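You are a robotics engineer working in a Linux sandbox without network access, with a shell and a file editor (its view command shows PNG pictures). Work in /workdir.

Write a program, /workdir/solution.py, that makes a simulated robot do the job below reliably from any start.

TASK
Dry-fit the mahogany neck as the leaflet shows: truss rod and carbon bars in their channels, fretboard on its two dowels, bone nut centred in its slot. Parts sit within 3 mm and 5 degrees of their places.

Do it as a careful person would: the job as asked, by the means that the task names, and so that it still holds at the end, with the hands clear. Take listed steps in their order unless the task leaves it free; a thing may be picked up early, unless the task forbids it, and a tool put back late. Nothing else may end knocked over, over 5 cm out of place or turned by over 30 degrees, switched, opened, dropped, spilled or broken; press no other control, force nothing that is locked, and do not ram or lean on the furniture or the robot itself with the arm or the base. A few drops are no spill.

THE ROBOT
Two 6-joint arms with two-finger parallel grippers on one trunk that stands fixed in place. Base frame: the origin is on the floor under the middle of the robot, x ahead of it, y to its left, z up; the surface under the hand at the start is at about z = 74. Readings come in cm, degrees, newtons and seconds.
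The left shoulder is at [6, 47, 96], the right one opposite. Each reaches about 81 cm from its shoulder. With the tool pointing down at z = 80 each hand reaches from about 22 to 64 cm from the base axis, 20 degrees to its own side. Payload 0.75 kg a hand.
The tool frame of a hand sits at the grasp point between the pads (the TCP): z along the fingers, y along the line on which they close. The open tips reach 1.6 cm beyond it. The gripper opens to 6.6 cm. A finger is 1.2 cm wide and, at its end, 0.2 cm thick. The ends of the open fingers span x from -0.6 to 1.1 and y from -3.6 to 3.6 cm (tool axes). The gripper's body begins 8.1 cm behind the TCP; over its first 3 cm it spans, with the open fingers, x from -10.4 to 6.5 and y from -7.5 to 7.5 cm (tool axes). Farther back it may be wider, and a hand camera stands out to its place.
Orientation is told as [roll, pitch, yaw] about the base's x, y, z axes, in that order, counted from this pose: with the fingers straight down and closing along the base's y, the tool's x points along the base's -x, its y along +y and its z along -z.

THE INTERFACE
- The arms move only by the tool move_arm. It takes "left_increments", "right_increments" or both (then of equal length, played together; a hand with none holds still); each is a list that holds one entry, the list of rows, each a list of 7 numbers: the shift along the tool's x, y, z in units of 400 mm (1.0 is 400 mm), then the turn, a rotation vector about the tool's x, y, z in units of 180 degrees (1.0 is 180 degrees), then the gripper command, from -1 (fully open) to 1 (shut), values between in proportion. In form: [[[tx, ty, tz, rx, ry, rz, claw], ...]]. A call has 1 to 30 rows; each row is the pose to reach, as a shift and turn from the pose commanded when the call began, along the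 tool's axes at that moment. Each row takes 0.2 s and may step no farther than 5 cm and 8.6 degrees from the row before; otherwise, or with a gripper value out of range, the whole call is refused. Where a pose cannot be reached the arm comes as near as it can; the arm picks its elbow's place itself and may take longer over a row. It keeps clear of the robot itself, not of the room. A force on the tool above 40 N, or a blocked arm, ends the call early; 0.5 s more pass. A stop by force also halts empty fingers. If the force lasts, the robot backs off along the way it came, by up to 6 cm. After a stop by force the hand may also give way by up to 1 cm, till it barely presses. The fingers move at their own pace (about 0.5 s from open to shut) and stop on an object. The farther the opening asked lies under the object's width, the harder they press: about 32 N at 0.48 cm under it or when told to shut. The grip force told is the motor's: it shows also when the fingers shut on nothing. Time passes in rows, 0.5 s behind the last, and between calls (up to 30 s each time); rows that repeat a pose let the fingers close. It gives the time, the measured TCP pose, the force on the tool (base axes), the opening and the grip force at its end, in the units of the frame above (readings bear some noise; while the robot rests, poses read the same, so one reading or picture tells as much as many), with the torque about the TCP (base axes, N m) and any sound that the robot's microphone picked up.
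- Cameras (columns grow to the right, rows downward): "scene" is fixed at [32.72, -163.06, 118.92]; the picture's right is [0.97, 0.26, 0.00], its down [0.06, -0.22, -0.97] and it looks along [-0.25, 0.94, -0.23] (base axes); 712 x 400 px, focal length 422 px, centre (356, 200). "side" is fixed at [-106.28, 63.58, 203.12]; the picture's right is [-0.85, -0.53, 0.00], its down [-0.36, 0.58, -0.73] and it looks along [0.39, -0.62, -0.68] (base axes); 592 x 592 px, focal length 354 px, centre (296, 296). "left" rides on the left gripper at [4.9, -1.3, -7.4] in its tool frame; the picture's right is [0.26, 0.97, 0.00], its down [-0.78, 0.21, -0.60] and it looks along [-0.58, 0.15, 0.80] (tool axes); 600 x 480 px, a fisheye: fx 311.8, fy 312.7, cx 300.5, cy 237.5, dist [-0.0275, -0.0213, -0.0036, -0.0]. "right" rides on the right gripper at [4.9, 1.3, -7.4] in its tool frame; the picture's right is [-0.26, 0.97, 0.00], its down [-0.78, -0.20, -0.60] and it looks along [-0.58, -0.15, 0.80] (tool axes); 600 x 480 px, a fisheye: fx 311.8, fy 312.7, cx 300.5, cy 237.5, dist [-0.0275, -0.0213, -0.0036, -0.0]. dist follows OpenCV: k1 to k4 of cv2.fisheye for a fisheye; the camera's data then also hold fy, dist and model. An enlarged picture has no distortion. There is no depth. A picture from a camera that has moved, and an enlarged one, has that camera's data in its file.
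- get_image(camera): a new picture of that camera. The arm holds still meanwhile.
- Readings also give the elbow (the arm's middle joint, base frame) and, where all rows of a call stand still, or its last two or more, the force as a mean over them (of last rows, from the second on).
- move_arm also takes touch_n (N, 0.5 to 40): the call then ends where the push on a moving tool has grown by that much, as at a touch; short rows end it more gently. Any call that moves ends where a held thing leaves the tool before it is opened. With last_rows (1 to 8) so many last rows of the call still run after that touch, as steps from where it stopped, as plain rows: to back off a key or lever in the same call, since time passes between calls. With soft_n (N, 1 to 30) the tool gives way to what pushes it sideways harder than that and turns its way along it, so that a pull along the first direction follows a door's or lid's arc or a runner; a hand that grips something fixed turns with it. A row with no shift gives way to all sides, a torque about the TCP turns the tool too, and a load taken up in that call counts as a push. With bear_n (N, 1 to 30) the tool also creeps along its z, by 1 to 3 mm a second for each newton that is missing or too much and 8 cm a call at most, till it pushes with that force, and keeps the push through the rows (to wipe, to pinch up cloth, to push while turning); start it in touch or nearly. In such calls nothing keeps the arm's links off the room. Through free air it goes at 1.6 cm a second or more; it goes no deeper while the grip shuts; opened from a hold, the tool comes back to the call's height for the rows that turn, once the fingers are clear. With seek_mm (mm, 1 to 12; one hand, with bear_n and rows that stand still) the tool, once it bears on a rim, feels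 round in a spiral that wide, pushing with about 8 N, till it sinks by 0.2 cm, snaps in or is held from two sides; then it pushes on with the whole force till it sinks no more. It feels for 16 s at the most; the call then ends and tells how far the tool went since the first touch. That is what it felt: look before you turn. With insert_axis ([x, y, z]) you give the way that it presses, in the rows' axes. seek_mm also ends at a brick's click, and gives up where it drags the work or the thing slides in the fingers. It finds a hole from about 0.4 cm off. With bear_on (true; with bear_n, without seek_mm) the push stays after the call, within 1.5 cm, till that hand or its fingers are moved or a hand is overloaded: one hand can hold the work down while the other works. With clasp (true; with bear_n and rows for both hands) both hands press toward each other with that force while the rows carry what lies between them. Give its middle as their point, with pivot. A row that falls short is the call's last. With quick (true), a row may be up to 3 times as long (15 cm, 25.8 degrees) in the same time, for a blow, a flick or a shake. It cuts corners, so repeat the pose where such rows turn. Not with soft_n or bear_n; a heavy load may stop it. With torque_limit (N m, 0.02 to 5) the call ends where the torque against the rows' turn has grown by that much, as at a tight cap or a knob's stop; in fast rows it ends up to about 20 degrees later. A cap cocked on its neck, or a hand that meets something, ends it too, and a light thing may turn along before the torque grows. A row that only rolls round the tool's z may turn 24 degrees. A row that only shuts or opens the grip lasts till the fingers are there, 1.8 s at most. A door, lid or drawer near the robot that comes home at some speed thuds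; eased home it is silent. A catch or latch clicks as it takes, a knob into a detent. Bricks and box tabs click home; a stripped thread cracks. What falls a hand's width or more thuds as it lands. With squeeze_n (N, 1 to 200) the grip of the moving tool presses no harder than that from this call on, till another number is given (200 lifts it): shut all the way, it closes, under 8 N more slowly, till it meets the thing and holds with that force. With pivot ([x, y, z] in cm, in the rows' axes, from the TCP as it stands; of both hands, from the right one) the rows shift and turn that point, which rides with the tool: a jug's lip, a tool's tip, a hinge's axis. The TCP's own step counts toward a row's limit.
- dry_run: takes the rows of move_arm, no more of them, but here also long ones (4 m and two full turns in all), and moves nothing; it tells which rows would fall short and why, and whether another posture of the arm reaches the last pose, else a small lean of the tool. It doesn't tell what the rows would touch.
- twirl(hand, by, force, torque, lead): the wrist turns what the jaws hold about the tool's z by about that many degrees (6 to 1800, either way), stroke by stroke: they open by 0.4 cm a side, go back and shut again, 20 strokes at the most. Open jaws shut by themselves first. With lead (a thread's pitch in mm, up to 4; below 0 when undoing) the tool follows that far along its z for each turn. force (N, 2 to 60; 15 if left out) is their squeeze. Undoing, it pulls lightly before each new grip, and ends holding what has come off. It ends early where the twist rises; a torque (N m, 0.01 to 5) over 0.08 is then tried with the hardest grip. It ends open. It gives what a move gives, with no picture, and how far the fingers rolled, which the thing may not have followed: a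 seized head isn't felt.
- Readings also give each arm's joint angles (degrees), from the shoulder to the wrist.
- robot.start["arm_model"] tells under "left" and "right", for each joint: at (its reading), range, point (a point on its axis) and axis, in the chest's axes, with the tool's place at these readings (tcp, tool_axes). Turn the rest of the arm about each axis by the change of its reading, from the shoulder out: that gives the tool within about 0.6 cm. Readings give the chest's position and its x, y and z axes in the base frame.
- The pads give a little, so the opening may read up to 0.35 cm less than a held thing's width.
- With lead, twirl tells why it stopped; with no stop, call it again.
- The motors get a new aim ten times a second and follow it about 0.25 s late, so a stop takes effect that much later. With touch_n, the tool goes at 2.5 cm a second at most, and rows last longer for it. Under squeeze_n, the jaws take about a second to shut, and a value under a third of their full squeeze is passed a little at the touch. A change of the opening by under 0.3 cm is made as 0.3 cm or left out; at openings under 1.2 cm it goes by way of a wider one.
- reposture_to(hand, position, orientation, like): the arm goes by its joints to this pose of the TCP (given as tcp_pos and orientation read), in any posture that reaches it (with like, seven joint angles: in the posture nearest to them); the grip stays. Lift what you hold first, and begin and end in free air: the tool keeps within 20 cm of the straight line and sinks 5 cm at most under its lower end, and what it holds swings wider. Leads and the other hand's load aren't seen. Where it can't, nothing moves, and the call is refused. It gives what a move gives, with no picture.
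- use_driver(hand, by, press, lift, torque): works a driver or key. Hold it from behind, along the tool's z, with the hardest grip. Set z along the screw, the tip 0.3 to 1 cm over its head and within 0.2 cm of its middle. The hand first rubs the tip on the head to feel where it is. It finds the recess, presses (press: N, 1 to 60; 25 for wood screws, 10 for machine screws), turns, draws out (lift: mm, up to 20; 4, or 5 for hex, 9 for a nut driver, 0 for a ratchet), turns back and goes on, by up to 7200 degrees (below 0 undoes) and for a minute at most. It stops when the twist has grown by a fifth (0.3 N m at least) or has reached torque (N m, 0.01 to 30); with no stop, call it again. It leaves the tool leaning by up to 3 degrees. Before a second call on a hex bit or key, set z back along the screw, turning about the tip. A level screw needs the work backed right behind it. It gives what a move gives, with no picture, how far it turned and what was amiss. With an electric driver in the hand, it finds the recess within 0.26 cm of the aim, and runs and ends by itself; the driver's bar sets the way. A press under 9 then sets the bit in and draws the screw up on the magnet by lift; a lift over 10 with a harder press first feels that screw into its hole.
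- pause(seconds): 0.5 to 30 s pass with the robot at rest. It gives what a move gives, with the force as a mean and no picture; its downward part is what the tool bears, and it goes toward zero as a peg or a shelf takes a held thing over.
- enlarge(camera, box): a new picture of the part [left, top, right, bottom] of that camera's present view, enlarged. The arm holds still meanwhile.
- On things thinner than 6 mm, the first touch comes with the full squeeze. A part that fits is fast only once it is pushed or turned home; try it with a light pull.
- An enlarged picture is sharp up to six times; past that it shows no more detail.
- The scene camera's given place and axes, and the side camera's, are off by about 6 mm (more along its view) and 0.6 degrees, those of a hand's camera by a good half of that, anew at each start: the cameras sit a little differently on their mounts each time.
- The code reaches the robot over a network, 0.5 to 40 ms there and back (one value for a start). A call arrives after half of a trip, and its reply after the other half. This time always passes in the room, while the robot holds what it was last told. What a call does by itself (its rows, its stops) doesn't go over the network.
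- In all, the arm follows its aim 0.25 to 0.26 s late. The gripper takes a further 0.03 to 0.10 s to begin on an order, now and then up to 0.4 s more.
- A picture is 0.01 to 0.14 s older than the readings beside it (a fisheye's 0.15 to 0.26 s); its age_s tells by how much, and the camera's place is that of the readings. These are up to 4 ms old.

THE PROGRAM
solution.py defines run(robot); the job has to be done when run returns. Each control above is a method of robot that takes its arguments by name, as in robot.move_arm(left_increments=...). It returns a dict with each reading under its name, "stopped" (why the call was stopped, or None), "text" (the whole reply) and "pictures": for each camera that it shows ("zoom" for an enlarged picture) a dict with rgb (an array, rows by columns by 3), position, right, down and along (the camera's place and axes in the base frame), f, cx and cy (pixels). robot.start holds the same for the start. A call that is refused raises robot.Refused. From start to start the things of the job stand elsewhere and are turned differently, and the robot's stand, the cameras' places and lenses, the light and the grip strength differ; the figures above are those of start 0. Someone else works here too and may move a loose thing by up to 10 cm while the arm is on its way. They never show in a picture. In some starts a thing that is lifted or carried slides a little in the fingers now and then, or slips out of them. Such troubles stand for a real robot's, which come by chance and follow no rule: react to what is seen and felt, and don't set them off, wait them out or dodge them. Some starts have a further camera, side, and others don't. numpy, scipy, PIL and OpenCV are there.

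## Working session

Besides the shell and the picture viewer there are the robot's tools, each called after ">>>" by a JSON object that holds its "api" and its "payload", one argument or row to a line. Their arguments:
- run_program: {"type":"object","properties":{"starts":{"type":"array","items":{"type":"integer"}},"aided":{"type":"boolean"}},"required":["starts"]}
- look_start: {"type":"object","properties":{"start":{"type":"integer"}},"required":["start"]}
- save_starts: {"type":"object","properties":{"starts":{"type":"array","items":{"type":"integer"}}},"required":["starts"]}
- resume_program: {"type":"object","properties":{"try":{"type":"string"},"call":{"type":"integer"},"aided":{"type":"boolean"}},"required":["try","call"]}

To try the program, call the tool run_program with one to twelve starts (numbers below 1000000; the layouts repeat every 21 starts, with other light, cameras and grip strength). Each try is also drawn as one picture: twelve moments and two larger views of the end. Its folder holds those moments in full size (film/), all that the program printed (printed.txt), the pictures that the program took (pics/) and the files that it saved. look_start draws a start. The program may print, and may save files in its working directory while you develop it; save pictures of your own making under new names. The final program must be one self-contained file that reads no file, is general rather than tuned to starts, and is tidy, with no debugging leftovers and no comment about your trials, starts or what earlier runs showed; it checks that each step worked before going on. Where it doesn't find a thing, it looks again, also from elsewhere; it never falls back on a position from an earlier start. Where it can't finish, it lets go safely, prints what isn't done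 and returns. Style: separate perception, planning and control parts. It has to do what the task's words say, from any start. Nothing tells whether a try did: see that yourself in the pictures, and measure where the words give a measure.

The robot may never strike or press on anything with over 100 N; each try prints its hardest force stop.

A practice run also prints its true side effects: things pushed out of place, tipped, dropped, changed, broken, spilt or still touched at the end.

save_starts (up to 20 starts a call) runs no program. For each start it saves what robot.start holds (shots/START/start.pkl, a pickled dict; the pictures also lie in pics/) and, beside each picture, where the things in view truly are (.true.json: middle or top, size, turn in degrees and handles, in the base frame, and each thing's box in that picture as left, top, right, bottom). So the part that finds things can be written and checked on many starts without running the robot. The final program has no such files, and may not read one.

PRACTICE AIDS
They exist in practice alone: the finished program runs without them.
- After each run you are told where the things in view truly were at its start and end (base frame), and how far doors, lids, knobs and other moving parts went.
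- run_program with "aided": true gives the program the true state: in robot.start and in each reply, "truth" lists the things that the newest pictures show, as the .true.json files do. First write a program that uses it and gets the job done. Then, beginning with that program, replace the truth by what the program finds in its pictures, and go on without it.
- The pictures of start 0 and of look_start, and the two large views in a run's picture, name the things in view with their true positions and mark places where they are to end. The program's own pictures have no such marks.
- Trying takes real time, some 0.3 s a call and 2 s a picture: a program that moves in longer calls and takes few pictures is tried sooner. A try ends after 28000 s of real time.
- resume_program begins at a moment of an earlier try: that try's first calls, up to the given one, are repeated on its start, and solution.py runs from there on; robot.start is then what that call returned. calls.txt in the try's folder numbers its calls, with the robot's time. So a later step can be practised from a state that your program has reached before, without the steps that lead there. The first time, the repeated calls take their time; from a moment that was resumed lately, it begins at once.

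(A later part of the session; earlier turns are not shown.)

```bash
cd /workdir && cat src/80_job*
```

```text
# ======================================================================================================
# The job: takes each part to its seat, and checks every step
# ======================================================================================================
class Fitter(Workshop):
    """Fits the parts in the leaflet's order. It keeps count of what it moves to get at them, so that nothing strays far."""
    PATIENCE = 12

    def __init__(self, robot):
        super().__init__(robot)
        self.rakes, self.shoves, self.pulled = 0, 0, 0.0

    def take(self, part, transfer):
        """Grips a part where it lies."""
        hand, kind, grasp = transfer.hand, part.kind, shifted(transfer.grasp["tool"], part.lift * Z)
        part.place, part.width, part.stubborn = transfer.start, transfer.grasp["width"], False
        up = way_out(part.place @ grasp)
        self.go(hand, shifted(part.place @ grasp, 3.5 * up))
        hand.busy = True
        hand.grip(roomy_width(part.place @ grasp, part.width, self.solids(part)))
        marks = point(grasp, TIP) + np.outer((0, 0.2, -0.2), kind.shape.axis * kind.shape.size)
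        slack = [(0.06, 0.06, 0.04), (0.1, 0.2, 0.1), (0.1, 0.2, 0.1)]
        self.measure(hand, part, marks, slack, kind.doubt, origin(part.place), to_grip=True)
        tool = part.place @ grasp
        if finger_room(tool, part.width, self.solids(part)) < -0.1:
            raise Trouble(f"there is no room to grip the {kind.name}")
        tips = np.array([(x, side * hand.opening / 2, TIP_Z) for x in TIP_X for side in (-1, 1)])
        above = 0.9 + part.width * abs(tool[2, 1])
        hand.glide(shifted(tool, above * up))
        hand.settle(tips, carry(tool, tips) + above * up, np.full(tips.shape, 0.1), up)
        hand.nudge(np.outer(np.linspace(0, -above, 5)[1:], up))
        hand.settle(tips, carry(tool, tips), np.tile((0.08, 0.08, 0.05), (4, 1)), up, first=0)
        slip = twist_between(inverse(grasp), inverse(hand.tool) @ part.place, TIP) * (1, 0, 1, 0, 1, 0)
        hand.grip(0)
        hold = twisted(inverse(grasp), slip, TIP)
        hand.held, part.hold, part.home = part, flush_hold(hold, kind.shape) if any(kind.cants) else hold, part.place
        self.note("gripped", hand, part)
        self.check_grip(hand)

    def pick(self, part, transfer):
        """Takes a part and lifts it clear."""
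        self.take(part, transfer)
        transfer.hand.rise(2.5 + part.overhang, way_out(transfer.hand.tool))
        self.check_grip(transfer.hand)

    def check_grip(self, hand):
        """Makes sure that the hand has its part. One that has twisted over between the pads is put down on the spot."""
        part = hand.held
        if not part or hand.opening < max(0.6 * part.width - 0.1, part.width - 1):
            if part and hand.opening > 0.2:
                hand.push(12, 8)
                self.release(hand)
            hand.held = None
            raise Trouble(f"the {hand.side} hand has lost its part")

    def measure_held(self, hand, marks):
        self.check_grip(hand)
        part, turned = hand.held, np.kron(np.eye(2), hand.tool[:3, :3])
        part.place = hand.tool @ part.hold
        doubt = turned @ np.diag(part.kind.looseness ** 2) @ turned.T
        self.measure(hand, part, marks, part.kind.slack, doubt, point(hand.tool, TIP))

    def release(self, hand):
        part, hand.held = hand.held, None
        part.place = hand.tool @ part.hold
        hand.grip(open_width(part.width))
        hand.rise(3.5, way_out(hand.tool))

    def marks(self, hand, kind, goal):
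        """A kind's marks; of a long one, the first is at the end that the other hand sees best."""
        marks = np.array(kind.marks, float)
        if kind.long and point(goal, marks[0])[1] * self.end_of(hand) > point(goal, marks[1])[1] * self.end_of(hand):
            marks[:2] = marks[1::-1]
        return marks

    def offsets(self, part, goal, marks):
        offsets = carry(part.place, marks) - carry(goal, marks)
        self.note("offsets", part, offsets)
        return offsets

    def hover(self, hand, place, marks, height, scale):
        """Settles the held part so far above a place."""
        part = hand.held
        hand.settle(carry(part.hold, marks), carry(place, marks) + height * Z, scale * np.array(part.kind.slack))

    def line_up(self, hand, place, marks):
        """Brings the held part close above a place, till the pictures agree that it is there."""
        part = hand.held
        height = 0.35 if part.kind.long else 0.7
        for _ in range(3):
            hand.glide(shifted(place, (height + 0.35) * Z) @ inverse(part.hold))
            self.hover(hand, place, marks, height, 3)
            expected = part.hold
            self.measure_held(hand, marks)
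            if norm(carry(part.hold, marks) - carry(expected, marks)).max() < (0.45 if part.kind.long else 0.25):
                return

    def set_down(self, hand, place):
        """Lays the held part on a free place."""
        part = hand.held
        marks = self.marks(hand, part.kind, place)
        place = canted(hand, place, point(place, marks[0]))
        self.go(hand, shifted(place, (2 + part.overhang) * Z) @ inverse(part.hold))
        with suppress(Trouble):
            self.measure_held(hand, marks)
        self.check_grip(hand)
        hand.glide(shifted(place, 0.9 * Z) @ inverse(part.hold))
        self.hover(hand, place, marks, 0.5, 3)
        hand.nudge(np.outer(np.arange(1, 8) * 0.1, -Z))
        self.release(hand)

    def room_to_sink(self, hand, goal):
        """How far the held part can go down to its goal before the fingers touch something."""
        part = hand.held
        grip = point(inverse(part.hold), TIP)
        drop = max(0, point(part.place, grip)[2] - point(goal, grip)[2])
        return drop - min(drop, release_height(shifted(hand.tool, -drop * Z), part.width, self.solids(part), drop))

    def rock_in(self, hand, goal, marks, onward):
        """Rocks a rod or bar down if it has found its groove; tells whether it will drop into place when it is let go."""
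        part, kind = hand.held, hand.held.kind
        self.measure_held(hand, marks)
        offsets = self.offsets(part, goal, marks)
        for _ in range(2 if offsets[0, 2] < kind.seat - 0.15 and abs(offsets[0] @ kind.across) < 0.25 else 0):
            slide = onward * (0.22 - offsets[0] @ onward)
            depth = self.room_to_sink(hand, goal) + 0.25
            hand.nudge(np.vstack([np.linspace(0, slide, 5)[1:], slide + wiggle(kind.across, depth)]))
            self.measure_held(hand, marks)
            offsets = self.offsets(part, goal, marks)
            if np.all(offsets[:, 2] < (0.65 * kind.seat, kind.seat + 0.75)) and abs(offsets[:, :2]).max() < 0.25:
                return True
        return False

    def push_in(self, hand, goal, marks):
        """Pushes a small part down from above its seat, and tells whether it is well in. For a dowel, that is felt."""
        part, kind = hand.held, hand.held.kind
        if kind.backoff:
            hand.slide(kind.backoff * kind.onward)
        part.place = hand.tool @ part.hold
        foot = point(part.place, (0, 0, marks[0, 2]))
        above = origin(part.place)[2] - origin(goal)[2] - kind.seat
        depth = self.room_to_sink(hand, goal)
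        if kind is NUT_KIND:
            depth = max(depth, above + 0.12) + 0.1
        inside = hand.sink(foot, depth, kind.across, 0.3, kind.firmness, above + 0.2) - above
        self.note("inside", round(inside, 2))
        if kind is DOWEL_KIND:
            return inside > 0.45
        for _ in range(3 if inside > 0.04 else 0):
            self.measure_held(hand, marks)
            offsets = self.offsets(part, goal, marks)
            height = offsets[:2, 2].mean()
            if height > kind.seat - 0.08 or abs(offsets[:2, 1]).max() > (0.15 if height > 0.17 else 0.3):
                return False
            if abs(offsets[0, 0]) < 0.12:
                return True
            hand.slide(-offsets[0, 0] * X)
        return False

    def thread_on(self, hand, goal, marks):
        """Steers the fretboard down once one of its holes is on a dowel; tells whether both have got there."""
        part, kind = hand.held, hand.held.kind
        for last in (False, False, False, True):
            self.measure_held(hand, marks)
            offsets = self.offsets(part, goal, marks)[:2]
            threaded = (offsets[:, 2] < kind.seat - 0.15) & (norm(offsets[:, :2]) < 0.25)
            if threaded.all() and offsets[:, 2].max() < kind.seat / 2:
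                return True
            if last or not threaded.any():
                return False
            slide = -X * offsets[~threaded, 0].sum() / 2
            depth = self.room_to_sink(hand, goal) + 0.1
            hand.nudge(np.vstack([np.linspace(0, slide, 3)[1:], slide + wiggle(kind.across, depth)]))

    def seat(self, hand, goal):
        """Offers the held part to its seat, one end first if it is long, till it is so far in that it can be let go."""
        part = hand.held
        kind, marks = part.kind, self.marks(hand, part.kind, goal)
        onward = unit(point(goal, marks[0]) - point(goal, marks[1])) if kind.onward is None else kind.onward
        self.go(hand, shifted(entry_pose(hand, goal, marks, onward), 1.5 * Z) @ inverse(part.hold))
        self.measure_held(hand, marks)
        entry = entry_pose(hand, goal, marks, onward)
        if not kind.long:
            lowest = shifted(entry, kind.backoff * onward - kind.seat * Z) @ inverse(part.hold)
            room = kind.seat - release_height(lowest, part.width, self.solids(part), 1)
            self.note("room", round(room, 2))
            if room < 0.02:
                part.lift = min(0.2, part.lift + 0.1)
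                raise Trouble(f"the {kind.name} is gripped too low")
        drift = np.zeros(3)
        for attempt in range(7):
            self.line_up(hand, entry, marks)
            if kind.long:
                aside, shifts = feeling(kind.across, attempt)
                self.hover(hand, shifted(entry, aside - drift), marks, 0.15, 1)
                self.offsets(Part(kind, hand.tool @ part.hold), entry, marks)
                hand.nudge(shifts)
                done = self.thread_on(hand, goal, marks) if kind is BOARD_KIND else self.rock_in(hand, goal, marks, onward)
            else:
                self.hover(hand, shifted(entry, scatter(kind.across, attempt)), marks, 0.2, 1)
                self.offsets(Part(kind, hand.tool @ part.hold), entry, marks)
                done = self.push_in(hand, goal, marks)
            if done:
                return self.release(hand)
            if kind is BOARD_KIND:
                drift = np.clip(drift + 0.5 * self.offsets(part, goal, marks)[0] * (1, 1, 0), -0.25, 0.25)
            hand.nudge(wiggle(kind.across, -1.0, 0.15)[1::2])
            hand.rise(kind.seat)
        for dowel in (other for other in self.parts if kind is BOARD_KIND and other.kind is DOWEL_KIND):
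            dowel.goal = None
        raise Trouble(f"the {kind.name} does not go in")

    def poise(self, hand, tool, opening):
        """Brings a hand's fingertips exactly to a tool pose."""
        self.go(hand, shifted(tool, 3.2 * Z))
        hand.grip(opening)
        self.look(hand)
        tips = np.array([(x, 0, TIP_Z) for x in TIP_X])
        hand.glide(shifted(tool, 0.8 * Z))
        hand.settle(tips, carry(tool, tips), np.tile((0.06, 0.06, 0.12), (2, 1)))

    def rake(self, edge, way, distance):
        """Sets shut fingertips down behind a point of a thing's upper edge, and draws it along; returns the hand."""
        tools = fingertip_poses([edge - gap * way - 0.45 * Z for gap in (0.7, 1.0, 1.3)], range(0, 360, 15))
        small = [solid.grown(0.2) for part in self.parts if not part.kind.long and part.place is not None
                 for solid in part.shape.solids_at(part.place)]
        hand, tool = plan_touch(self.hands, tools, 0, self.solids() + small, 0.12, (distance + 0.5) * way)
        self.poise(hand, tool, 0)
        hand.glide(shifted(tool, (free_travel(tool, 0, way, self.solids()) + distance) * way), 0.4, free=False)
        hand.glide(shifted(hand.tool, 0.4 * (Z - way)), free=False)
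        hand.rise(3.5)
        hand.grip(FULL_OPENING)
        return hand

    def rake_board(self, board, swing, distance):
        """Swings the fretboard on its rest by its far edge; returns the hand, or None if none can reach."""
        for y in np.sign(board[:3, 1] @ swing.along) * np.array([10, 16, 22]):
            edge = point(board, (-board_half_width(y) * np.sign(board[:3, 0] @ swing.way), y, 0.3))
            with suppress(OutOfReach):
                return self.rake(edge, swing.way, distance * (BOARD_SPAN + abs(y)) / (2 * BOARD_SPAN))
        return None

    def pull(self, swing, distance):
        """Takes the fretboard's rest by the end of a cross bar, and swings it; returns the hand."""
        hand, tool = swing.plan_pull(self.hands, self.solids(), distance)
        self.poise(hand, tool, swing.OPENING)
        inward = min(1.0, free_travel(tool, swing.OPENING, -swing.way, self.solids()))
        hand.glide(shifted(tool, -inward * swing.way), 0.3, free=False)
        hand.grip(0)
        hand.glide(swing(hand.tool, distance), 0.4, free=False)
        hand.grip(swing.OPENING)
        hand.rise(4, -hand.tool[:3, 2])
        return hand

    def draw_nearer(self, part):
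        """Swings one end of the fretboard toward the robot, on its rest or with it, if that helps; tells whether it does."""
        rest, hand, start = self.stands.get(BOARD_REST), self.nearer_hand(origin(part.place)), part.place
        if rest is None or not lies_on_rest(start) or abs(point(inverse(rest), origin(start))[0]) > 4.5:
            return False
        swing, distance, pulled = plan_swing(self.hands, hand, rest, start, self.solids(part, BOARD_REST), self.rakes, self.pulled)
        if distance < 0.5:
            return False
        hand = self.pull(swing, distance) if pulled else self.rake_board(start, swing, distance)
        if not hand:
            return False
        self.rakes, self.pulled = self.rakes + (not pulled), self.pulled + pulled
        self.stands[BOARD_REST] = swing(rest, pulled)
        part.place, *others = (swing(start, share * distance) for share in (1, 0.8, 0.6, 0.4, 0.2, 0))
        self.measure(hand, part, np.array(part.kind.marks), part.kind.slack, spread(0.5, 1.5), origin(part.place), others)
        if pulled:
            rest = part.place @ inverse(start) @ rest
            self.stands[BOARD_REST] = pose(origin(rest) * (1, 1, 0), levelled(rest))
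        return True

    def heave(self, part):
        """Lifts the fretboard by its heel and swings it about its other end onto the neck; tells whether it can."""
        if part.place[1, 1] < 0.8 or not 9.5 < abs(point(part.place, Y * BOARD_LENGTH / 2)[0]) < 19:
            return False
        solids = [solid.grown(0.2) for solid in self.solids(part)]
        transfer = plan_transfer(self.hands, BOARD_BY_ITS_HEEL, part.place, heaving_poses(part.place)[-1], solids, 0)
        self.note("plan", part, transfer)
        hand = transfer.hand
        if not hand:
            return False
        self.take(part, transfer)
        for place in heaving_poses(part.place):
            hand.glide(place @ inverse(part.hold), 0.8, point(hand.tool @ part.hold, Y * BOARD_LENGTH / 2), free=False)
            self.check_grip(hand)
        self.release(hand)
        hand.busy = False
        self.take_stock()
        return True

    def rake_free(self, part):
        """Draws the fretboard toward the robot from a place where it cannot be gripped; tells whether it can."""
        side = np.sign(part.place[0, 0])
        way = -side * part.place[:3, 0]
        distance = raking_room(part.place, np.maximum(way, (-1, -1, 0)), self.solids(part))
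        for y in signed(-5, -10, -15) if distance > 1 and self.rakes < 8 else ():
            with suppress(OutOfReach):
                self.rake(point(part.place, (side * board_half_width(y), y, 0.3)), unit(way * (1, 1, 0)), distance)
                self.rakes += 1
                self.take_stock()
                return True
        return False

    def stand_up(self, hand):
        """Turns the held truss rod, which lies on its side, upright: it is taken anew on its rest with the hand leaning
        one way, and put down with the hand leaning the other way."""
        rod = hand.held
        rod.earlier, rod.place = rod.place, None
        lying = hand.held = replace(rod, kind=ROD_ON_ITS_SIDE, width=LYING_ROD.size[0])
        solids = self.solids()
        moves = righting_moves(self.stands[ROD_REST]) if ROD_REST in self.stands else ()
        transfers = (self.plan(lying, start, goal, seat=0) for start, goal in moves
                     if is_free(LYING_ROD, start, solids, 0) and is_free(LYING_ROD, goal, solids, 0)
                     and easiest_pose(hand, start, solids) is not None)
        transfer = min(transfers, key=lambda transfer: transfer.cost, default=Transfer())
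        self.note("plan", lying, transfer)
        if not transfer.hand:
            raise OutOfReach("the truss rod cannot be turned upright")
        self.set_down(hand, transfer.start)
        hand.busy = False
        self.pick(lying, transfer)
        self.set_down(transfer.hand, transfer.goal)
        rod.place, transfer.hand.busy = pose(origin(transfer.goal) - 0.2 * Z, levelled(transfer.goal)), False

    def shove_block(self, part):
        """Shoves the dowel block away from a small part that is close beside it; tells whether it does."""
        block, body = self.stands.get(BLOCK), part.shape.solids_at(part.place)
        if block is None or self.shoves > 1 or clearance(carry(block, BLOCK.wires), body) > 1.3:
            return False
        sides = np.vstack([block[:3, :2].T, -block[:3, :2].T])
        way = sides[(sides @ (origin(block) - origin(part.place))).argmax()]
        middle = origin(block) - way * BLOCK.size[0] / 2 + Z * BLOCK.size[2] / 2
        edges = [middle + offset * np.cross(Z, way) for offset in signed(1, 2, 3)]
        edge = min(edges, key=lambda edge: norm(edge - middle) + 9 * (clearance(edge - 0.6 * way, body) < 0.7))
        if clearance(carry(shifted(block, 2.2 * way), BLOCK.wires), self.solids(BLOCK, part)) < 0.2:
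            return False
        self.shoves += 1
        self.rake(edge + 0.12 * Z, way, 2.0)
        self.take_stock()
        return True

    def press(self, part, mark, depth, slide):
        """Presses a part down above one of its marks by some depth, and slides it."""
        spot = point(part.place, (*(0.9 * mark[:2]), 0)) + Z * part.shape.size[2] / 2
        tools = fingertip_poses([spot + 0.25 * Z], range(0, 360, 15))
        if part.kind.long and slide.any():
            tools = tools[(abs(tools[:, 2, 0]) > 0.3) | (abs(tools[:, 1, 0]) > 0.9)]
        hand, tool = plan_touch(self.hands, tools, 0, self.solids(part))
        self.poise(hand, tool, 0)
        touch = point(hand.tool @ inverse(tool), spot + 0.25 * Z)
        hand.sink(touch, touch[2] - spot[2] + depth + 0.05, part.kind.across, 0.08, part.kind.firmness)
        if slide.any():
            hand.nudge(np.outer(np.arange(1, 8 if part.kind.long else 3) * 0.15, -Z))
            hand.slide(slide)
        hand.rise(3.5)
        hand.grip(2)
        return hand

    def straighten(self, nut):
        """Pushes a nut that leans, or stands beside its slot, back against the fretboard's end; returns the hand."""
        face = carry(nut.place, nut.shape.corners)[:, 1].max()
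        return self.rake(np.array([origin(nut.place)[0], face, NECK_TOP + 0.85]), -Y, face - NUT_SLOT[1] + 0.2)

    def confirm(self, hand, part, goal):
        """Looks whether a part that was let go sits at its goal; presses it home if it stands proud or has slid."""
        kind, along = part.kind, goal[:3, 1] * (part.kind is not DOWEL_KIND)
        others = toppled(goal) if kind is DOWEL_KIND else shifted(goal, -np.outer(np.arange(0.7, kind.play, 0.7), along))
        for extra in (0, 0.1, 0.2, 0.3, None):
            if kind is BAR_KIND and lies_flush(self.side_views(part, goal), goal, 0.2):
                part.place = part.goal = goal
                return
            marks, last, part.place = self.marks(hand, kind, goal), part.place, goal
            hand.busy = True
            self.measure(hand, part, marks, kind.slack, kind.doubt, origin(goal), [last, *others])
            hand.busy = False
            offsets = self.offsets(part, goal, marks)
            heights, slid = offsets[:, 2], offsets.mean(axis=0) @ along
            astray = abs(offsets - slid * along)[:, :2].max()
            if heights.min() < -0.3 or astray > (0.9 if kind is NUT_KIND else 0.45) or abs(slid) > 1.5 + kind.play:
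                break
            askew, short = kind is NUT_KIND and nut_is_askew(offsets), kind.play > 0 and slid < -0.15
            if heights.max() < 0.18 and np.all(abs(offsets[:, :2]) < kind.tolerance) and not (askew or short and extra == 0):
                part.goal = goal
                return
            if extra is None:
                break
            if askew:
                hand = self.straighten(part)
            else:
                slide = (0.3 * short - slid) * along * (abs(slid) > 0.15)
                hand = self.press(part, marks[heights[:2].argmax()], max(0, heights[:2].max()) + extra, slide)
        raise Trouble(f"the {kind.name} is not seated")

    def stand_by(self, part):
        """Brings the hand that is nearer to a part to where it sees it."""
        hand = self.nearer_hand(origin(part.place))
        self.view_from(hand, origin(part.place), np.array([-10, 0, 20]))
        return hand

    def free_goals(self, kind):
        taken = [origin(part.goal) for part in self.parts if part.kind is kind and part.goal is not None]
        return [goal for goal in kind.goals if all(norm(origin(goal) - spot) > 0.5 for spot in taken)]

    def plan(self, part, start, goal, seat=None, limit=25.0):
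        seat = part.kind.seat if seat is None else seat
        return plan_transfer(self.hands, part.kind, start, goal, self.solids(part), seat, limit)

    def can_take_out(self, part, goal):
        """A dowel is never taken out of its seat again: when it sticks, the neck comes up with it."""
        return part.kind is not DOWEL_KIND and self.plan(part, part.place, goal).hand is not None

    def places_for(self, part, attitude=UPRIGHT):
        """Free places for a part. On the rod's rest it keeps away from small parts that stand higher than that."""
        small = [solid for other in self.parts if not other.kind.long and other.place is not None
                 for solid in other.shape.solids_at(other.place) if solid.corners[:, 2].max() > ROD_REST.size[2] - 0.1]
        solids = self.solids(part) + [solid.grown(0.8) for solid in small if part.kind.long]
        return resting_places(part, self.stands.get(ROD_REST), solids, attitude)

    def relay(self, part, goals, limit=25.0, attitude=UPRIGHT):
        """Moves a part to a place from which a goal costs less than the limit; tells whether there was one."""
        for place in self.places_for(part, attitude):
            if any(self.plan(part, place, goal, limit=limit).hand for goal in goals):
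                transfer = self.plan(part, part.place, place, seat=0)
                if transfer.hand:
                    self.note("plan", part, transfer)
                    self.pick(part, transfer)
                    self.set_down(transfer.hand, transfer.goal)
                    part.place, transfer.hand.busy = place, False
                    return True
        return False

    def make_easier(self, part, goals, cost):
        """Does something that makes it easier to fetch a part; tells whether there was anything."""
        if part.kind is BOARD_KIND and self.draw_nearer(part):
            return True
        if self.relay(part, goals, min(25, cost - 1.5)):
            return True
        if part.fallen and np.isinf(cost) and self.relay(part, self.places_for(part)[:8], attitude=part.shape.stances[1][0]):
            return True
        if part.kind is BOARD_KIND and np.isinf(cost):
            return self.heave(part) or self.rake_free(part)
        return not part.kind.long and self.shove_block(part)

    def advance(self, kind):
        """Seats one part of a kind, or makes that easier: by clearing it of small parts, or by moving it."""
        self.note("state")
        loose = [part for part in self.parts if part.goal is None and part.place is not None]
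        goals = self.free_goals(kind)
        for part, goal in itertools.product((part for part in loose if part.kind is kind), goals):
            goal = part.nearest(goal)
            if part.engages(goal) and not (part.stubborn and self.can_take_out(part, goal)):
                part.stubborn = True
                return self.confirm(self.stand_by(part), part, goal)
        options = [(self.plan(part, part.place, goal), part) for part in loose if part.kind is kind for goal in goals]
        if not options:
            raise Trouble(f"the {kind.name} was not found")
        transfer, part = min(options, key=lambda option: option[0].cost)
        for small in (small for small in loose if kind.long and not small.kind.long):
            if clearance(carry(small.place, small.shape.wires), part.shape.solids_at(part.place)) < 0.3:
                if self.relay(small, small.kind.goals):
                    return
        if transfer.cost > kind.ease and self.make_easier(part, goals, transfer.cost):
            return
        self.note("plan", part, transfer)
        if not transfer.hand:
            raise Trouble(f"the {kind.name} is out of reach")
        self.pick(part, transfer)
        if kind is ROD_KIND and transfer.hand.opening > 0.72:
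            return self.stand_up(transfer.hand)
        self.seat(transfer.hand, transfer.goal)
        self.confirm(transfer.hand, part, transfer.goal)

    def fit_all(self, kind):
        for _ in range(10):
            if not self.free_goals(kind):
                return
            self.advance(kind)
        raise Trouble(f"the {kind.name} does not get nearer to its seat")

    def put_back(self, hand):
        """Frees a hand: its part goes back to where it was, or to a free place."""
        part = hand.held
        solids = self.solids(part)
        free = self.places_for(part)
        places = (easiest_pose(hand, place, solids) for place in ((part.home, *free) if part.kind in (ROD_KIND, BAR_KIND) else (*free, part.home)))
        with suppress(Trouble):
            hand.rest()
            self.check_grip(hand)
            for place in itertools.islice((place for place in places if place is not None), 5):
                with suppress(Trouble):
                    hand.rise(1.5)
                    return self.set_down(hand, place)
                self.check_grip(hand)
            hand.push(12, 8)
            self.release(hand)

    def let_go(self):
        """Puts down what the hands hold, and takes them away."""
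        for hand in self.hands:
            if hand.held:
                self.put_back(hand)
            hand.held, hand.busy = None, False
        for hand in self.hands:
            with suppress(Trouble):
                self.park(hand)

    def work(self):
        """Does the job, and takes stock anew after each setback; returns the kinds that are left undone."""
        for _ in range(self.PATIENCE):
            try:
                self.take_stock()
                for kind in KINDS:
                    self.fit_all(kind)
                break
            except Trouble as trouble:
                print(f"Setback: {trouble}.")
            finally:
                self.let_go()
        return [kind for kind in KINDS if self.free_goals(kind)]


def run(robot):
    undone = Fitter(robot).work()
    print("Not fitted: " + ", ".join(kind.name for kind in undone) + "." if undone else "All parts are seated.")
```

```bash
cd /workdir && cat src/50_planning.py
```

```text
# ======================================================================================================
# Planning: postures, clearances, routes, viewpoints and grasps
# ======================================================================================================
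FINGER_POINTS = np.vstack([FINGER[0].wires(0.3), FINGER[1].wires(1.2)])
PALM_POINTS = np.vstack([solid.wires(2.0) for solid in (*PALM, LENS_HOUSING)])


def strain(q):
    """How awkward postures are: about 0 if easy, infinite if out of range or near a singularity."""
    q = q / DEG
    margins = np.stack([100 - abs(q[..., 0]), 68.2 - q[..., 1], q[..., 1] + 40, q[..., 2] - 24, 155 - q[..., 2],
                        120 - abs(q[..., 3]), q[..., 4] - 16, 118 - q[..., 4], 165 - abs(q[..., 5])], axis=-1)
    return np.where(margins.min(axis=-1) > 0, np.exp(-np.maximum(margins, 0) / 6).sum(axis=-1), np.inf)


def gripper_solids(tool, opening):
    return [solid.at(tool) for solid in (*finger_solids(opening), *PALM, LENS_HOUSING)]


def finger_points(opening):
    return np.vstack([carry(place, FINGER_POINTS) for place in finger_places(opening)])


def arm_balls(linkage, q):
    """Balls that enclose an arm: centres in the base frame, and radii."""
    tool, joints, _ = linkage.chain(q)
    links = [joints[..., a, :] * (1 - t) + joints[..., a + 1, :] * t for a in (1, 2) for t in (0.25, 0.5, 0.75, 1)]
    hand = carry(tool, [(0, 0, -15), (0, 4.5, -9.5), (0, -4.5, -9.5), (-7.5, 0, -12), (4, 0, -9), (0, 0, -3)])
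    return np.concatenate([np.stack(links, axis=-2), hand], axis=-2), np.r_[[4.5] * 8, 5, 4.5, 4.5, 4, 3.5, 5.5]


def arm_gap(hand, q, other, other_q):
    (mine, radii), (theirs, _) = arm_balls(hand.linkage, q), arm_balls(other.linkage, other_q)
    return (norm(mine[..., None, :] - theirs) - radii[:, None] - radii).min(axis=(-1, -2))


def home_posture(hand):
    return hand.linkage.inverse(pose((26, 0.85 * hand.linkage.shoulder[1], 100), turn(np.pi, Y)))


def joint_steps(start, end):
    count = int(np.ceil(np.max(abs(end - start) / (np.array([3, 3, 4, 6, 6, 7]) * DEG)))) + 1
    return np.linspace(start, end, count + 1)[1:]


def plan_route(hand, goal, solids, other):
    """Joint readings that lead up, across and down to a tool pose, as low as is safe; None if there are none."""
    start, joints = hand.tool, hand.calibration.joints
    body = np.vstack([finger_points(hand.opening)[::3], PALM_POINTS])
    if hand.held:
        wires = carry(hand.held.hold, hand.held.shape.wires[::3])
        body = np.vstack([body, wires, wires - hand.held.overhang * start[2, :3]])
    slight = norm(twist_between(start, goal, origin(start))[3:]) < 50 * DEG
    for height in (0, 5.5, 7, 9, 12, 16):
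        top, over = (shifted(end, Z * max(0, height - carry(end, body)[:, 2].min())) for end in (start, goal))
        if slight:
            across = joints(between(top, over, 3, 6 * DEG))
        else:
            across = joint_steps(joints(top), joints(over))
        if not np.isfinite(strain(across)).all():
            across = joint_steps(joints(top), joints(over))
        if clearance(carry(hand.calibration.tool(across), body), [BENCH, *solids]) < 1.8:
            continue
        path = np.vstack([joints(between(start, top, 1.2, DEG)), across, joints(between(over, goal, 1.2, DEG))])
        gaps = arm_gap(hand, path, other, other.q)
        if np.isfinite(strain(path[len(path) // 2:])).all() and gaps.min() > min(3.0, gaps[0] - 0.5):
            return path
    return None


def sight_information(camera, shape, place, screens):
    """What a sharp picture of this camera would tell about a shape's pose, leaving aside its apparent size."""
    eye, edges = origin(camera), placed(shape.edges[shape.edges["spacing"] > 0.03 * min(shape.size.max(), 20)], place)
    facing = dot(edges["faces"], (edges["point"] - eye)[:, None]) < 0
    edges = edges[(facing[:, 0] != facing[:, 1]) & (unit(edges["point"] - eye) @ camera[:3, 2] > 0.75)]
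    for solid in screens:
        edges = edges[~solid.hides(eye, edges["point"], -0.05)]
    sight = edges["point"] - eye
    across = np.cross(unit(sight), edges["tangent"])
    slopes = np.column_stack([across, np.cross(edges["point"] - origin(place), across), np.sign(dot(across, edges["inward"]))])
    slopes /= np.hypot(0.08, 0.004 * norm(sight))[:, None]
    full = slopes.T @ slopes
    return full[:6, :6] - np.outer(full[6, :6], full[6, :6]) / (full[6, 6] + shape.fuzz ** -2)


def viewpoints(hand, spot, solids, other, other_postures):
    """Safe tool poses that show a spot clear of the fingers: (eye, tool pose, effort) for each eye."""
    sights = np.array([turn(around * DEG, Z) @ turn(-up * DEG, Y) @ X
                       for up in (28, 40, 54, 70, 84) for around in range(0, 360, 24 if up < 60 else 60)])
    eyes = np.vstack([spot + distance * sights for distance in (20, 27, 36, 47)])
    ahead = unit(spot - eyes)
    level = unit(np.cross(ahead, Z))
    upright = np.stack([np.cross(level, ahead), level, ahead], axis=-1)
    rotations = upright[:, None] @ turn(np.arange(8) * np.pi / 4, Z) @ turn(14 * DEG, Y)
    tools = pose(eyes[:, None] - rotations @ origin(hand.mount), rotations)
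    q = hand.calibration.joints(tools, rounds=0)
    effort = 2 * strain(q) + 0.15 * norm(q - hand.q) + 0.3 * abs(q[..., 3])
    landmarks = carry(inverse(tools), [(0, y, NECK_TOP) for y in (-31, -26, -18, -8, 2, 10, 15, 22, 29)])
    shown = unit(landmarks - origin(hand.mount)) @ hand.mount[:3, 2] > 0.72
    for finger in finger_solids(FULL_OPENING):
        shown &= ~finger.hides(origin(hand.mount), landmarks, 0.2)
    effort += 0.25 * (~shown).sum(axis=-1)
    for other_q in other_postures:
        effort[arm_gap(hand, q, other, other_q) < 6] = np.inf
    body, found = np.vstack([finger_points(FULL_OPENING)[::12], PALM_POINTS[::3]]), []
    for eye, choices, efforts in zip(eyes, tools, effort):
        tool = choices[efforts.argmin()]
        points = carry(tool, body)
        if efforts.min() < 5 and points[:, 2].min() > 9 and clearance(points, solids) > 2.9:
            found.append((eye, tool, efforts.min()))
    return found


def best_viewpoints(observer, worker, shape, place, marks, slack, solids):
    """Two rankings of tool poses, whose best together best make up for what the worker's camera cannot tell.

    The observer turns to the first of the marks, and all of them are to be found within their slack.
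    """
    marks = carry(place, marks)
    screens = [solid for solid in solids if solid.distance(marks).min() < 10] + gripper_solids(worker.tool, worker.opening)
    known = 0.5 * sight_information(worker.tool @ worker.mount, shape, place, screens) + np.diag(spread(0.3, 4) ** -2)
    options = viewpoints(observer, marks[0], solids, worker, [worker.q])
    if not options:
        return []
    eyes, tools, efforts = map(np.array, zip(*options))
    gains = np.array([sight_information(tool @ observer.mount, shape, place, screens) for tool in tools])
    slopes = point_slopes(marks - origin(place)) / np.ravel(slack)[:, None]
    errors = np.einsum("ij,abji->ab", slopes.T @ slopes, np.linalg.inv(known + gains + gains[:, None]))
    efforts += norm(eyes - marks[0]) / 15
    costs = 4 * np.log(errors) + efforts + efforts[:, None] + 1.5 * dot(*np.broadcast_arrays(
        unit(eyes - marks[0]), unit(eyes - marks[0])[:, None])) ** 2
    pair = sorted(np.unravel_index(costs.argmin(), costs.shape), key=lambda i: -norm(origin(tools[i] - observer.tool)))
    return [tools[np.argsort(costs[partner])[:5]] for partner in pair]


def open_width(width):
    return min(FULL_OPENING, width + 1.0)


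def roomy_width(tool, width, solids):
    """An opening that keeps the fingers as far from a part as from what is around it."""
    for opening in (min(FULL_OPENING, width + 2 * gap) for gap in (1.4, 1.1, 0.8)):
        fingers = carry(tool, finger_points(opening))
        if clearance(fingers, solids) > (opening - width) / 3 and clearance(fingers, [BENCH]) > 0:
            return opening
    return open_width(width)


def way_out(tool):
    """The steepest way up along which the pads keep their distance from what lies between them."""
    return unit(Z - tool[2, 1] * tool[:3, 1])


def finger_room(tool, width, solids):
    """The fingers' least distance from the solids between gripping and letting go. Open ones may brush the bench."""
    shut, opened = (carry(tool, finger_points(opening)) for opening in (width, open_width(width)))
    return min(clearance(shut, [BENCH, *solids]), clearance(opened, solids), clearance(opened, [BENCH]) + 0.2)


def crowding(tool, width, solids, least):
    """A cost for gripping or letting go at a pose; infinite if the hand has no room there."""
    room, above = finger_room(tool, width, solids), shifted(tool, 2.4 * way_out(tool))
    if room < least or finger_room(above, width, solids) < 0.7 or clearance(carry(tool, PALM_POINTS), [BENCH, *solids]) < 1:
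        return np.inf
    return 0.1 / (max(room, 0) + 0.1)


@dataclass
class Transfer:
    """A way to bring a part elsewhere: the hand, the grasp, and the part's equivalent poses that go with it."""
    cost: float = np.inf
    hand: object = None
    grasp: np.ndarray = None
    start: np.ndarray = None
    goal: np.ndarray = None


def plan_transfer(hands, kind, start, goal, solids, seat, limit=25.0):
    """The cheapest grasp that both takes a part from its start and sinks it far enough into its goal."""
    best, raised = Transfer(limit), max(seat - (0.1 if kind.long else 0.18), 0.05) * Z
    grasps = kind.grasps if seat else np.concatenate([kind.grasps, *kind.rough_grasps])
    for hand in hands:
        ends = []
        for place, lift in ((start, 0 * Z), (goal, raised)):
            places = place @ kind.symmetries
            tools = shifted(places @ grasps["tool"][:, None], lift)
            costs = np.full(tools.shape[:2], np.inf)
            steep = tools[..., 2, 2] < -0.52
            costs[steep] = strain(hand.calibration.joints(tools[steep], rounds=1)) + (1 + tools[steep][:, 2, 2])
            ends.append((places, tools, costs))
        bounds = grasps["cost"] + ends[0][2].min(axis=1) + ends[1][2].min(axis=1)
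        for index in np.argsort(bounds)[:250]:
            if bounds[index] >= best.cost:
                break
            grasp, chosen = grasps[index], []
            total = grasp["cost"]
            for (places, tools, costs), least in zip(ends, (0.06, 0.02)):
                cheapest = np.inf, None
                for variant in np.argsort(costs[index]):
                    if total + costs[index, variant] < best.cost and costs[index, variant] < cheapest[0]:
                        cost = costs[index, variant] + crowding(tools[index, variant], grasp["width"], solids, least)
                        cheapest = min(cheapest, (cost, places[variant]), key=lambda entry: entry[0])
                total += cheapest[0]
                chosen.append(cheapest[1])
            if total < best.cost:
                best = Transfer(total, hand, grasp, *chosen)
    return best if best.hand else Transfer()


def release_height(tool, width, solids, most):
    """How far above its pose at the goal the tool has to stop, so that the fingers touch nothing."""
    heights = np.arange(0, most + 0.3, 0.03)
    return next((height for height in heights if finger_room(shifted(tool, height * Z), width, solids) > 0.03), np.inf)


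def fingertip_poses(spots, headings):
    """Tool poses with the tips' lower corner at one of the spots, and the pads closing along x turned by a heading."""
    leans = np.array([turn(heading * DEG, Z) @ POINTING_DOWN @ turn(pitch * DEG, Y)
                      for heading in headings for pitch in signed(15, 22, 30, 40, 48, 54)])
    corners = TIP - np.outer(np.sign(np.round(leans[:, 2, 0], 3)), X) * np.ptp(TIP_X) / 2
    return np.concatenate([pose(spot - dot(leans, corners[:, None]), leans) for spot in spots])


def plan_touch(hands, tools, opening, solids, room=-1.0, onward=0 * Z):
    """The hand and the one of the tool poses that suit each other best, with room to go onward by a shift."""
    costs = np.array([strain(hand.calibration.joints(tools, rounds=1)) for hand in hands]) + 8 * (1 + tools[:, 2, 2])
    for hand, index in zip(*np.unravel_index(np.argsort(costs, axis=None)[:np.isfinite(costs).sum()], costs.shape)):
        ends = shifted(tools[index], np.outer((0, 1), onward))
        fingers, palms = carry(ends, finger_points(opening)), carry(ends, PALM_POINTS).reshape(-1, 3)
        if min(clearance(fingers[0], solids), clearance(fingers[1], NECK.solids)) > room:
            if clearance(palms, [BENCH, *solids]) > 1:
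                return hands[hand], tools[index]
    raise OutOfReach("no hand can reach there")


def free_travel(tool, opening, way, solids):
    """How far the fingers can go along a way before they meet one of the solids."""
    fingers = carry(tool, finger_points(opening))
    return next((step for step in np.arange(0, 2, 0.05) if clearance(fingers + step * way, solids) < 0), 0.0)


class Swing:
    """Turns about the far cross bar of the fretboard's rest, which take the near one toward a shoulder.

    With a drift, the whole also goes lengthwise toward that shoulder, by that share of the distance.
    """
    OPENING = 3.0

    def __init__(self, rest, shoulder, drift=0.0):
        self.drift = drift
        self.way, self.along = (axis * np.sign(axis @ (shoulder - origin(rest))) for axis in rest[:3, :2].T)
        self.pivot, self.end = (origin(rest) + side * BOARD_SPAN * self.along for side in (-1, 1))

    def __call__(self, place, distance):
        twist = np.r_[self.drift * self.along, np.cross(self.along, self.way) / (2 * BOARD_SPAN)]
        return twisted(place, distance * twist, self.pivot)

    def room(self, points, most, solids):
        """How far the near cross bar can go before one of the points comes close to a solid."""
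        clear = (clearance(carry(self(pose(), distance), points), solids) > 0.2 for distance in np.arange(0.1, most, 0.1))
        return 0.1 * len(list(itertools.takewhile(bool, clear)))

    def plan_pull(self, hands, solids, distance):
        """The hand, and its pose before the end of the near cross bar, for a pull by a distance."""
        heading = np.arctan2(self.along[1], self.along[0]) / DEG
        tools = fingertip_poses([self.end + (BOARD_REST.size[0] / 2 + 0.8) * self.way + 0.45 * Z], (heading, heading + 180))
        return plan_touch(hands, tools, self.OPENING, solids, 0.15, (distance - 0.6) * self.way + distance * self.drift * self.along)

    def longest_pull(self, hands, solids, most):
        """How far a hand has room to pull."""
        for distance in np.arange(most, 0.5, -0.3):
            with suppress(OutOfReach):
                self.plan_pull(hands, solids, distance)
                return distance
        return 0.0


def heaving_poses(place):
    """Poses that take the fretboard's heel up and round its other end till its middle is over the neck, then down on that."""
    x, y, z = point(place, (0, BOARD_LENGTH / 2, -0.3))
    start, end = np.arctan2(-place[0, 1], place[1, 1]), -np.arcsin(2 * x / BOARD_LENGTH)
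    stages = (0, 3, max(0, z - 0.5)), (0.15, 8.5, 0), (1, 17, 0), (1, 0, NECK_TOP + 0.1)
    return [pose((x, y, height), turn(start + share * (end - start), Z) @ turn(-pitch * DEG, X)) @ pose((0, -BOARD_LENGTH / 2, 0.3))
            for share, pitch, height in stages]


def raking_room(place, way, solids):
    """How far the fretboard can slide along a way, up to 3 cm, without running into a solid."""
    wires, steps = carry(place, BOARD.wires), np.arange(0, 3.1, 0.25)
    least = min(0, clearance(wires, solids)) - 0.1
    return max(itertools.takewhile(lambda step: clearance(wires + step * way, solids) > least, steps))


def righting_moves(rod_rest):
    """Pairs of poses for the truss rod on its rest: on its side, and rolled nearly upright onto a flat stretch."""
    places = {x: rod_rest @ pose((x, 0, ROD_REST.size[2] + 0.45), UPRIGHT if rod_rest[1, 1] > 0 else HALF_TURN)
              for x in (-4.2, -2.3, 2.3, 4.2)}
    return [(start, places[x] @ pose(rotation=turn(roll * DEG, Y)))
            for start in places.values() for x in (-2.3, 2.3) for roll in (-80, 80)]


def fetching_cost(hands, kind, start, solids):
    """How hard it is to bring a part to its goal, at once or by way of a relay."""
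    goal = kind.goals[0]
    direct = plan_transfer(hands, kind, start, goal, solids, kind.seat, kind.ease).cost
    return min(direct, plan_transfer(hands, kind, start, shifted(goal, 6 * Z), solids, 0).cost + 1)


def plan_swing(hands, hand, rest, board, solids, rakes, pulled):
    """The swing toward a hand that makes the fretboard easiest to fetch, how far it goes, and how far the rest goes along.

    If none is enough, the fretboard's heel is brought as near as can be, and out beyond the end of the jig.
    """
    shoulder = point(hand.calibration.mounting(), hand.linkage.shoulder)
    swing, wires = Swing(rest, shoulder), carry(board, BOARD.wires)
    offsets = (carry(board, np.outer((-BOARD_SPAN, BOARD_SPAN), Y)) - origin(rest)) @ swing.way
    both = np.vstack([wires, carry(shifted(rest, 0.7 * swing.way), BOARD_REST.wires)])
    raking = swing.room(wires, 3.8 - offsets.clip(0).sum(), solids)
    pulling = swing.room(both, (7.5 - pulled) * (offsets[0] < 0.4), solids)
    pulling = swing.longest_pull(hands, solids + BOARD_REST.solids_at(rest) + BOARD.solids_at(board), pulling)
    options = [(0.0, 0.0, 0.0), *((0.3 + 0.3 * rakes, share * raking, 0.0) for share in (1, 0.7)),
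               *((0.8, share * pulling, share * pulling) for share in (1, 0.8))]
    costs = [effort + fetching_cost(hands, BOARD_KIND, swing(board, distance), solids + BOARD_REST.solids_at(swing(rest, along)))
             for effort, distance, along in options]
    if np.isfinite(min(costs)):
        return swing, *options[np.argmin(costs)][1:]
    if pulling < 1.5:
        return swing, raking, 0.0
    drifting = (Swing(rest, shoulder, drift / pulling) for drift in (1.8, 1.5, 1.2, 0.9, 0.6))
    roomy = (other for other in drifting if clearance(carry(other(board, pulling), BOARD.wires), solids) > 0.55)
    return next(roomy, swing), pulling, pulling


def is_free(shape, place, solids, room):
    points = np.vstack([shape.wires * (share, 1, 1) for share in (0.2, 0.6, 1)])
    return clearance(carry(shifted(place, 0.15 * Z), points), solids) > room


def resting_places(part, rod_rest, solids, attitude=UPRIGHT):
    """Free places near the robot where a part can be put down, the likeliest first."""
    shape, places = part.shape, []
    height = -(shape.corners @ attitude[2]).min()
    if not part.kind.long:
        spots = sorted(itertools.product(range(-20, -7, 3), range(-28, 29, 4)), key=lambda spot: abs(spot[1] - 12))
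        places = [pose((*spot, height), turn(yaw * DEG, Z) @ attitude) for spot in spots for yaw in (90, 45, 135, 0)]
    elif rod_rest is not None:
        rotation = UPRIGHT if rod_rest[1, 1] > 0 else HALF_TURN
        places = [rod_rest @ pose((x, y, ROD_REST.size[2] + height), rotation) for y in signed(4) for x in signed(2.5, 1.3)]
    free = (place for place in places if is_free(shape, place, solids, 0.1 if part.kind.long else 2.5))
    return list(itertools.islice(free, 40))


def flush_hold(hold, shape):
    """A part's pose in the tool frame once the pads have tipped it flush with them."""
    normal, foot = hold[:3, abs(hold[1, :3]).argmax()], point(hold, -Z * shape.size[2] / 2)
    return twisted(hold, np.r_[0 * Z, np.cross(normal, Y) * np.sign(normal[1])], foot)


def canted(hand, place, foot):
    """A pose for the held part, rolled about its foot no more than the arm needs."""
    part = hand.held
    cants = np.array(part.kind.cants) * DEG
    places = twisted(place, np.outer(cants, np.r_[0 * Z, place[:3, 1]]), foot)
    return places[(strain(hand.calibration.joints(places @ inverse(part.hold))) + (cants / 0.14) ** 2).argmin()]


def entry_pose(hand, goal, marks, onward):
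    """Where the held part is offered to its goal."""
    kind, lead = hand.held.kind, point(goal, marks[0])
    shift, lean = kind.seat * Z - kind.backoff * onward, np.cross(Z, unit(lead - point(goal, marks[1]))) * kind.lean * DEG
    return canted(hand, twisted(goal, np.r_[shift, lean], lead), lead + shift)


def easiest_pose(hand, place, solids):
    """Of the held part's equivalent poses at a place, the one that suits the hand best; None if none does."""
    part = hand.held
    places = place @ part.kind.symmetries
    tools = places @ inverse(part.hold)
    costs = strain(hand.calibration.joints(tools)) + [crowding(tool, part.width, solids, -0.3) for tool in tools]
    return places[costs.argmin()] if np.isfinite(costs.min()) else None


def wiggle(across, depth, radius=0.3):
    """Shifts that rock a part down in a way that dies out: to and fro across a groove, or else in circles."""
    shares = np.arange(1, 25) / 24
    sway = (turn(6 * np.pi * shares, Z) @ X) * (across if any(across) else 1)
    return radius * sway * np.minimum(1, np.minimum(6 * shares, 3 * (1 - shares)))[:, None] - np.outer(shares, depth * Z)


def feeling(across, attempt):
    """Where to offer a long part beside its seat, and the shifts that then take it in: down, with a wiggle or with a rub."""
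    down = np.outer(np.arange(1, 5) * 0.1, -Z)
    if not any(across):
        return 0 * Z, np.vstack([down[:3], down[2] + wiggle(across, 0.35, 0.3 + 0.06 * (attempt % 3))])
    if attempt % 3 == 0:
        return 0 * Z, np.outer(np.arange(1, 8) * 0.1, -Z)
    across, shares = np.array(across, float), np.arange(1, 13) / 12
    over = down[-1] + np.outer(shares, 0.8 * across - 0.3 * Z)
    return -0.15 * across, np.vstack([down, over, over[-1] - np.outer(shares[2::3], 0.55 * across + 0.1 * Z)])


def scatter(across, attempt):
    """Where to offer a small part beside its seat: at first right on it, then a little off in ever new directions."""
    return 0.07 * min(1, attempt / 2) * (turn(2.4 * attempt, Z) @ Y) * (across if any(across) else 1)
```

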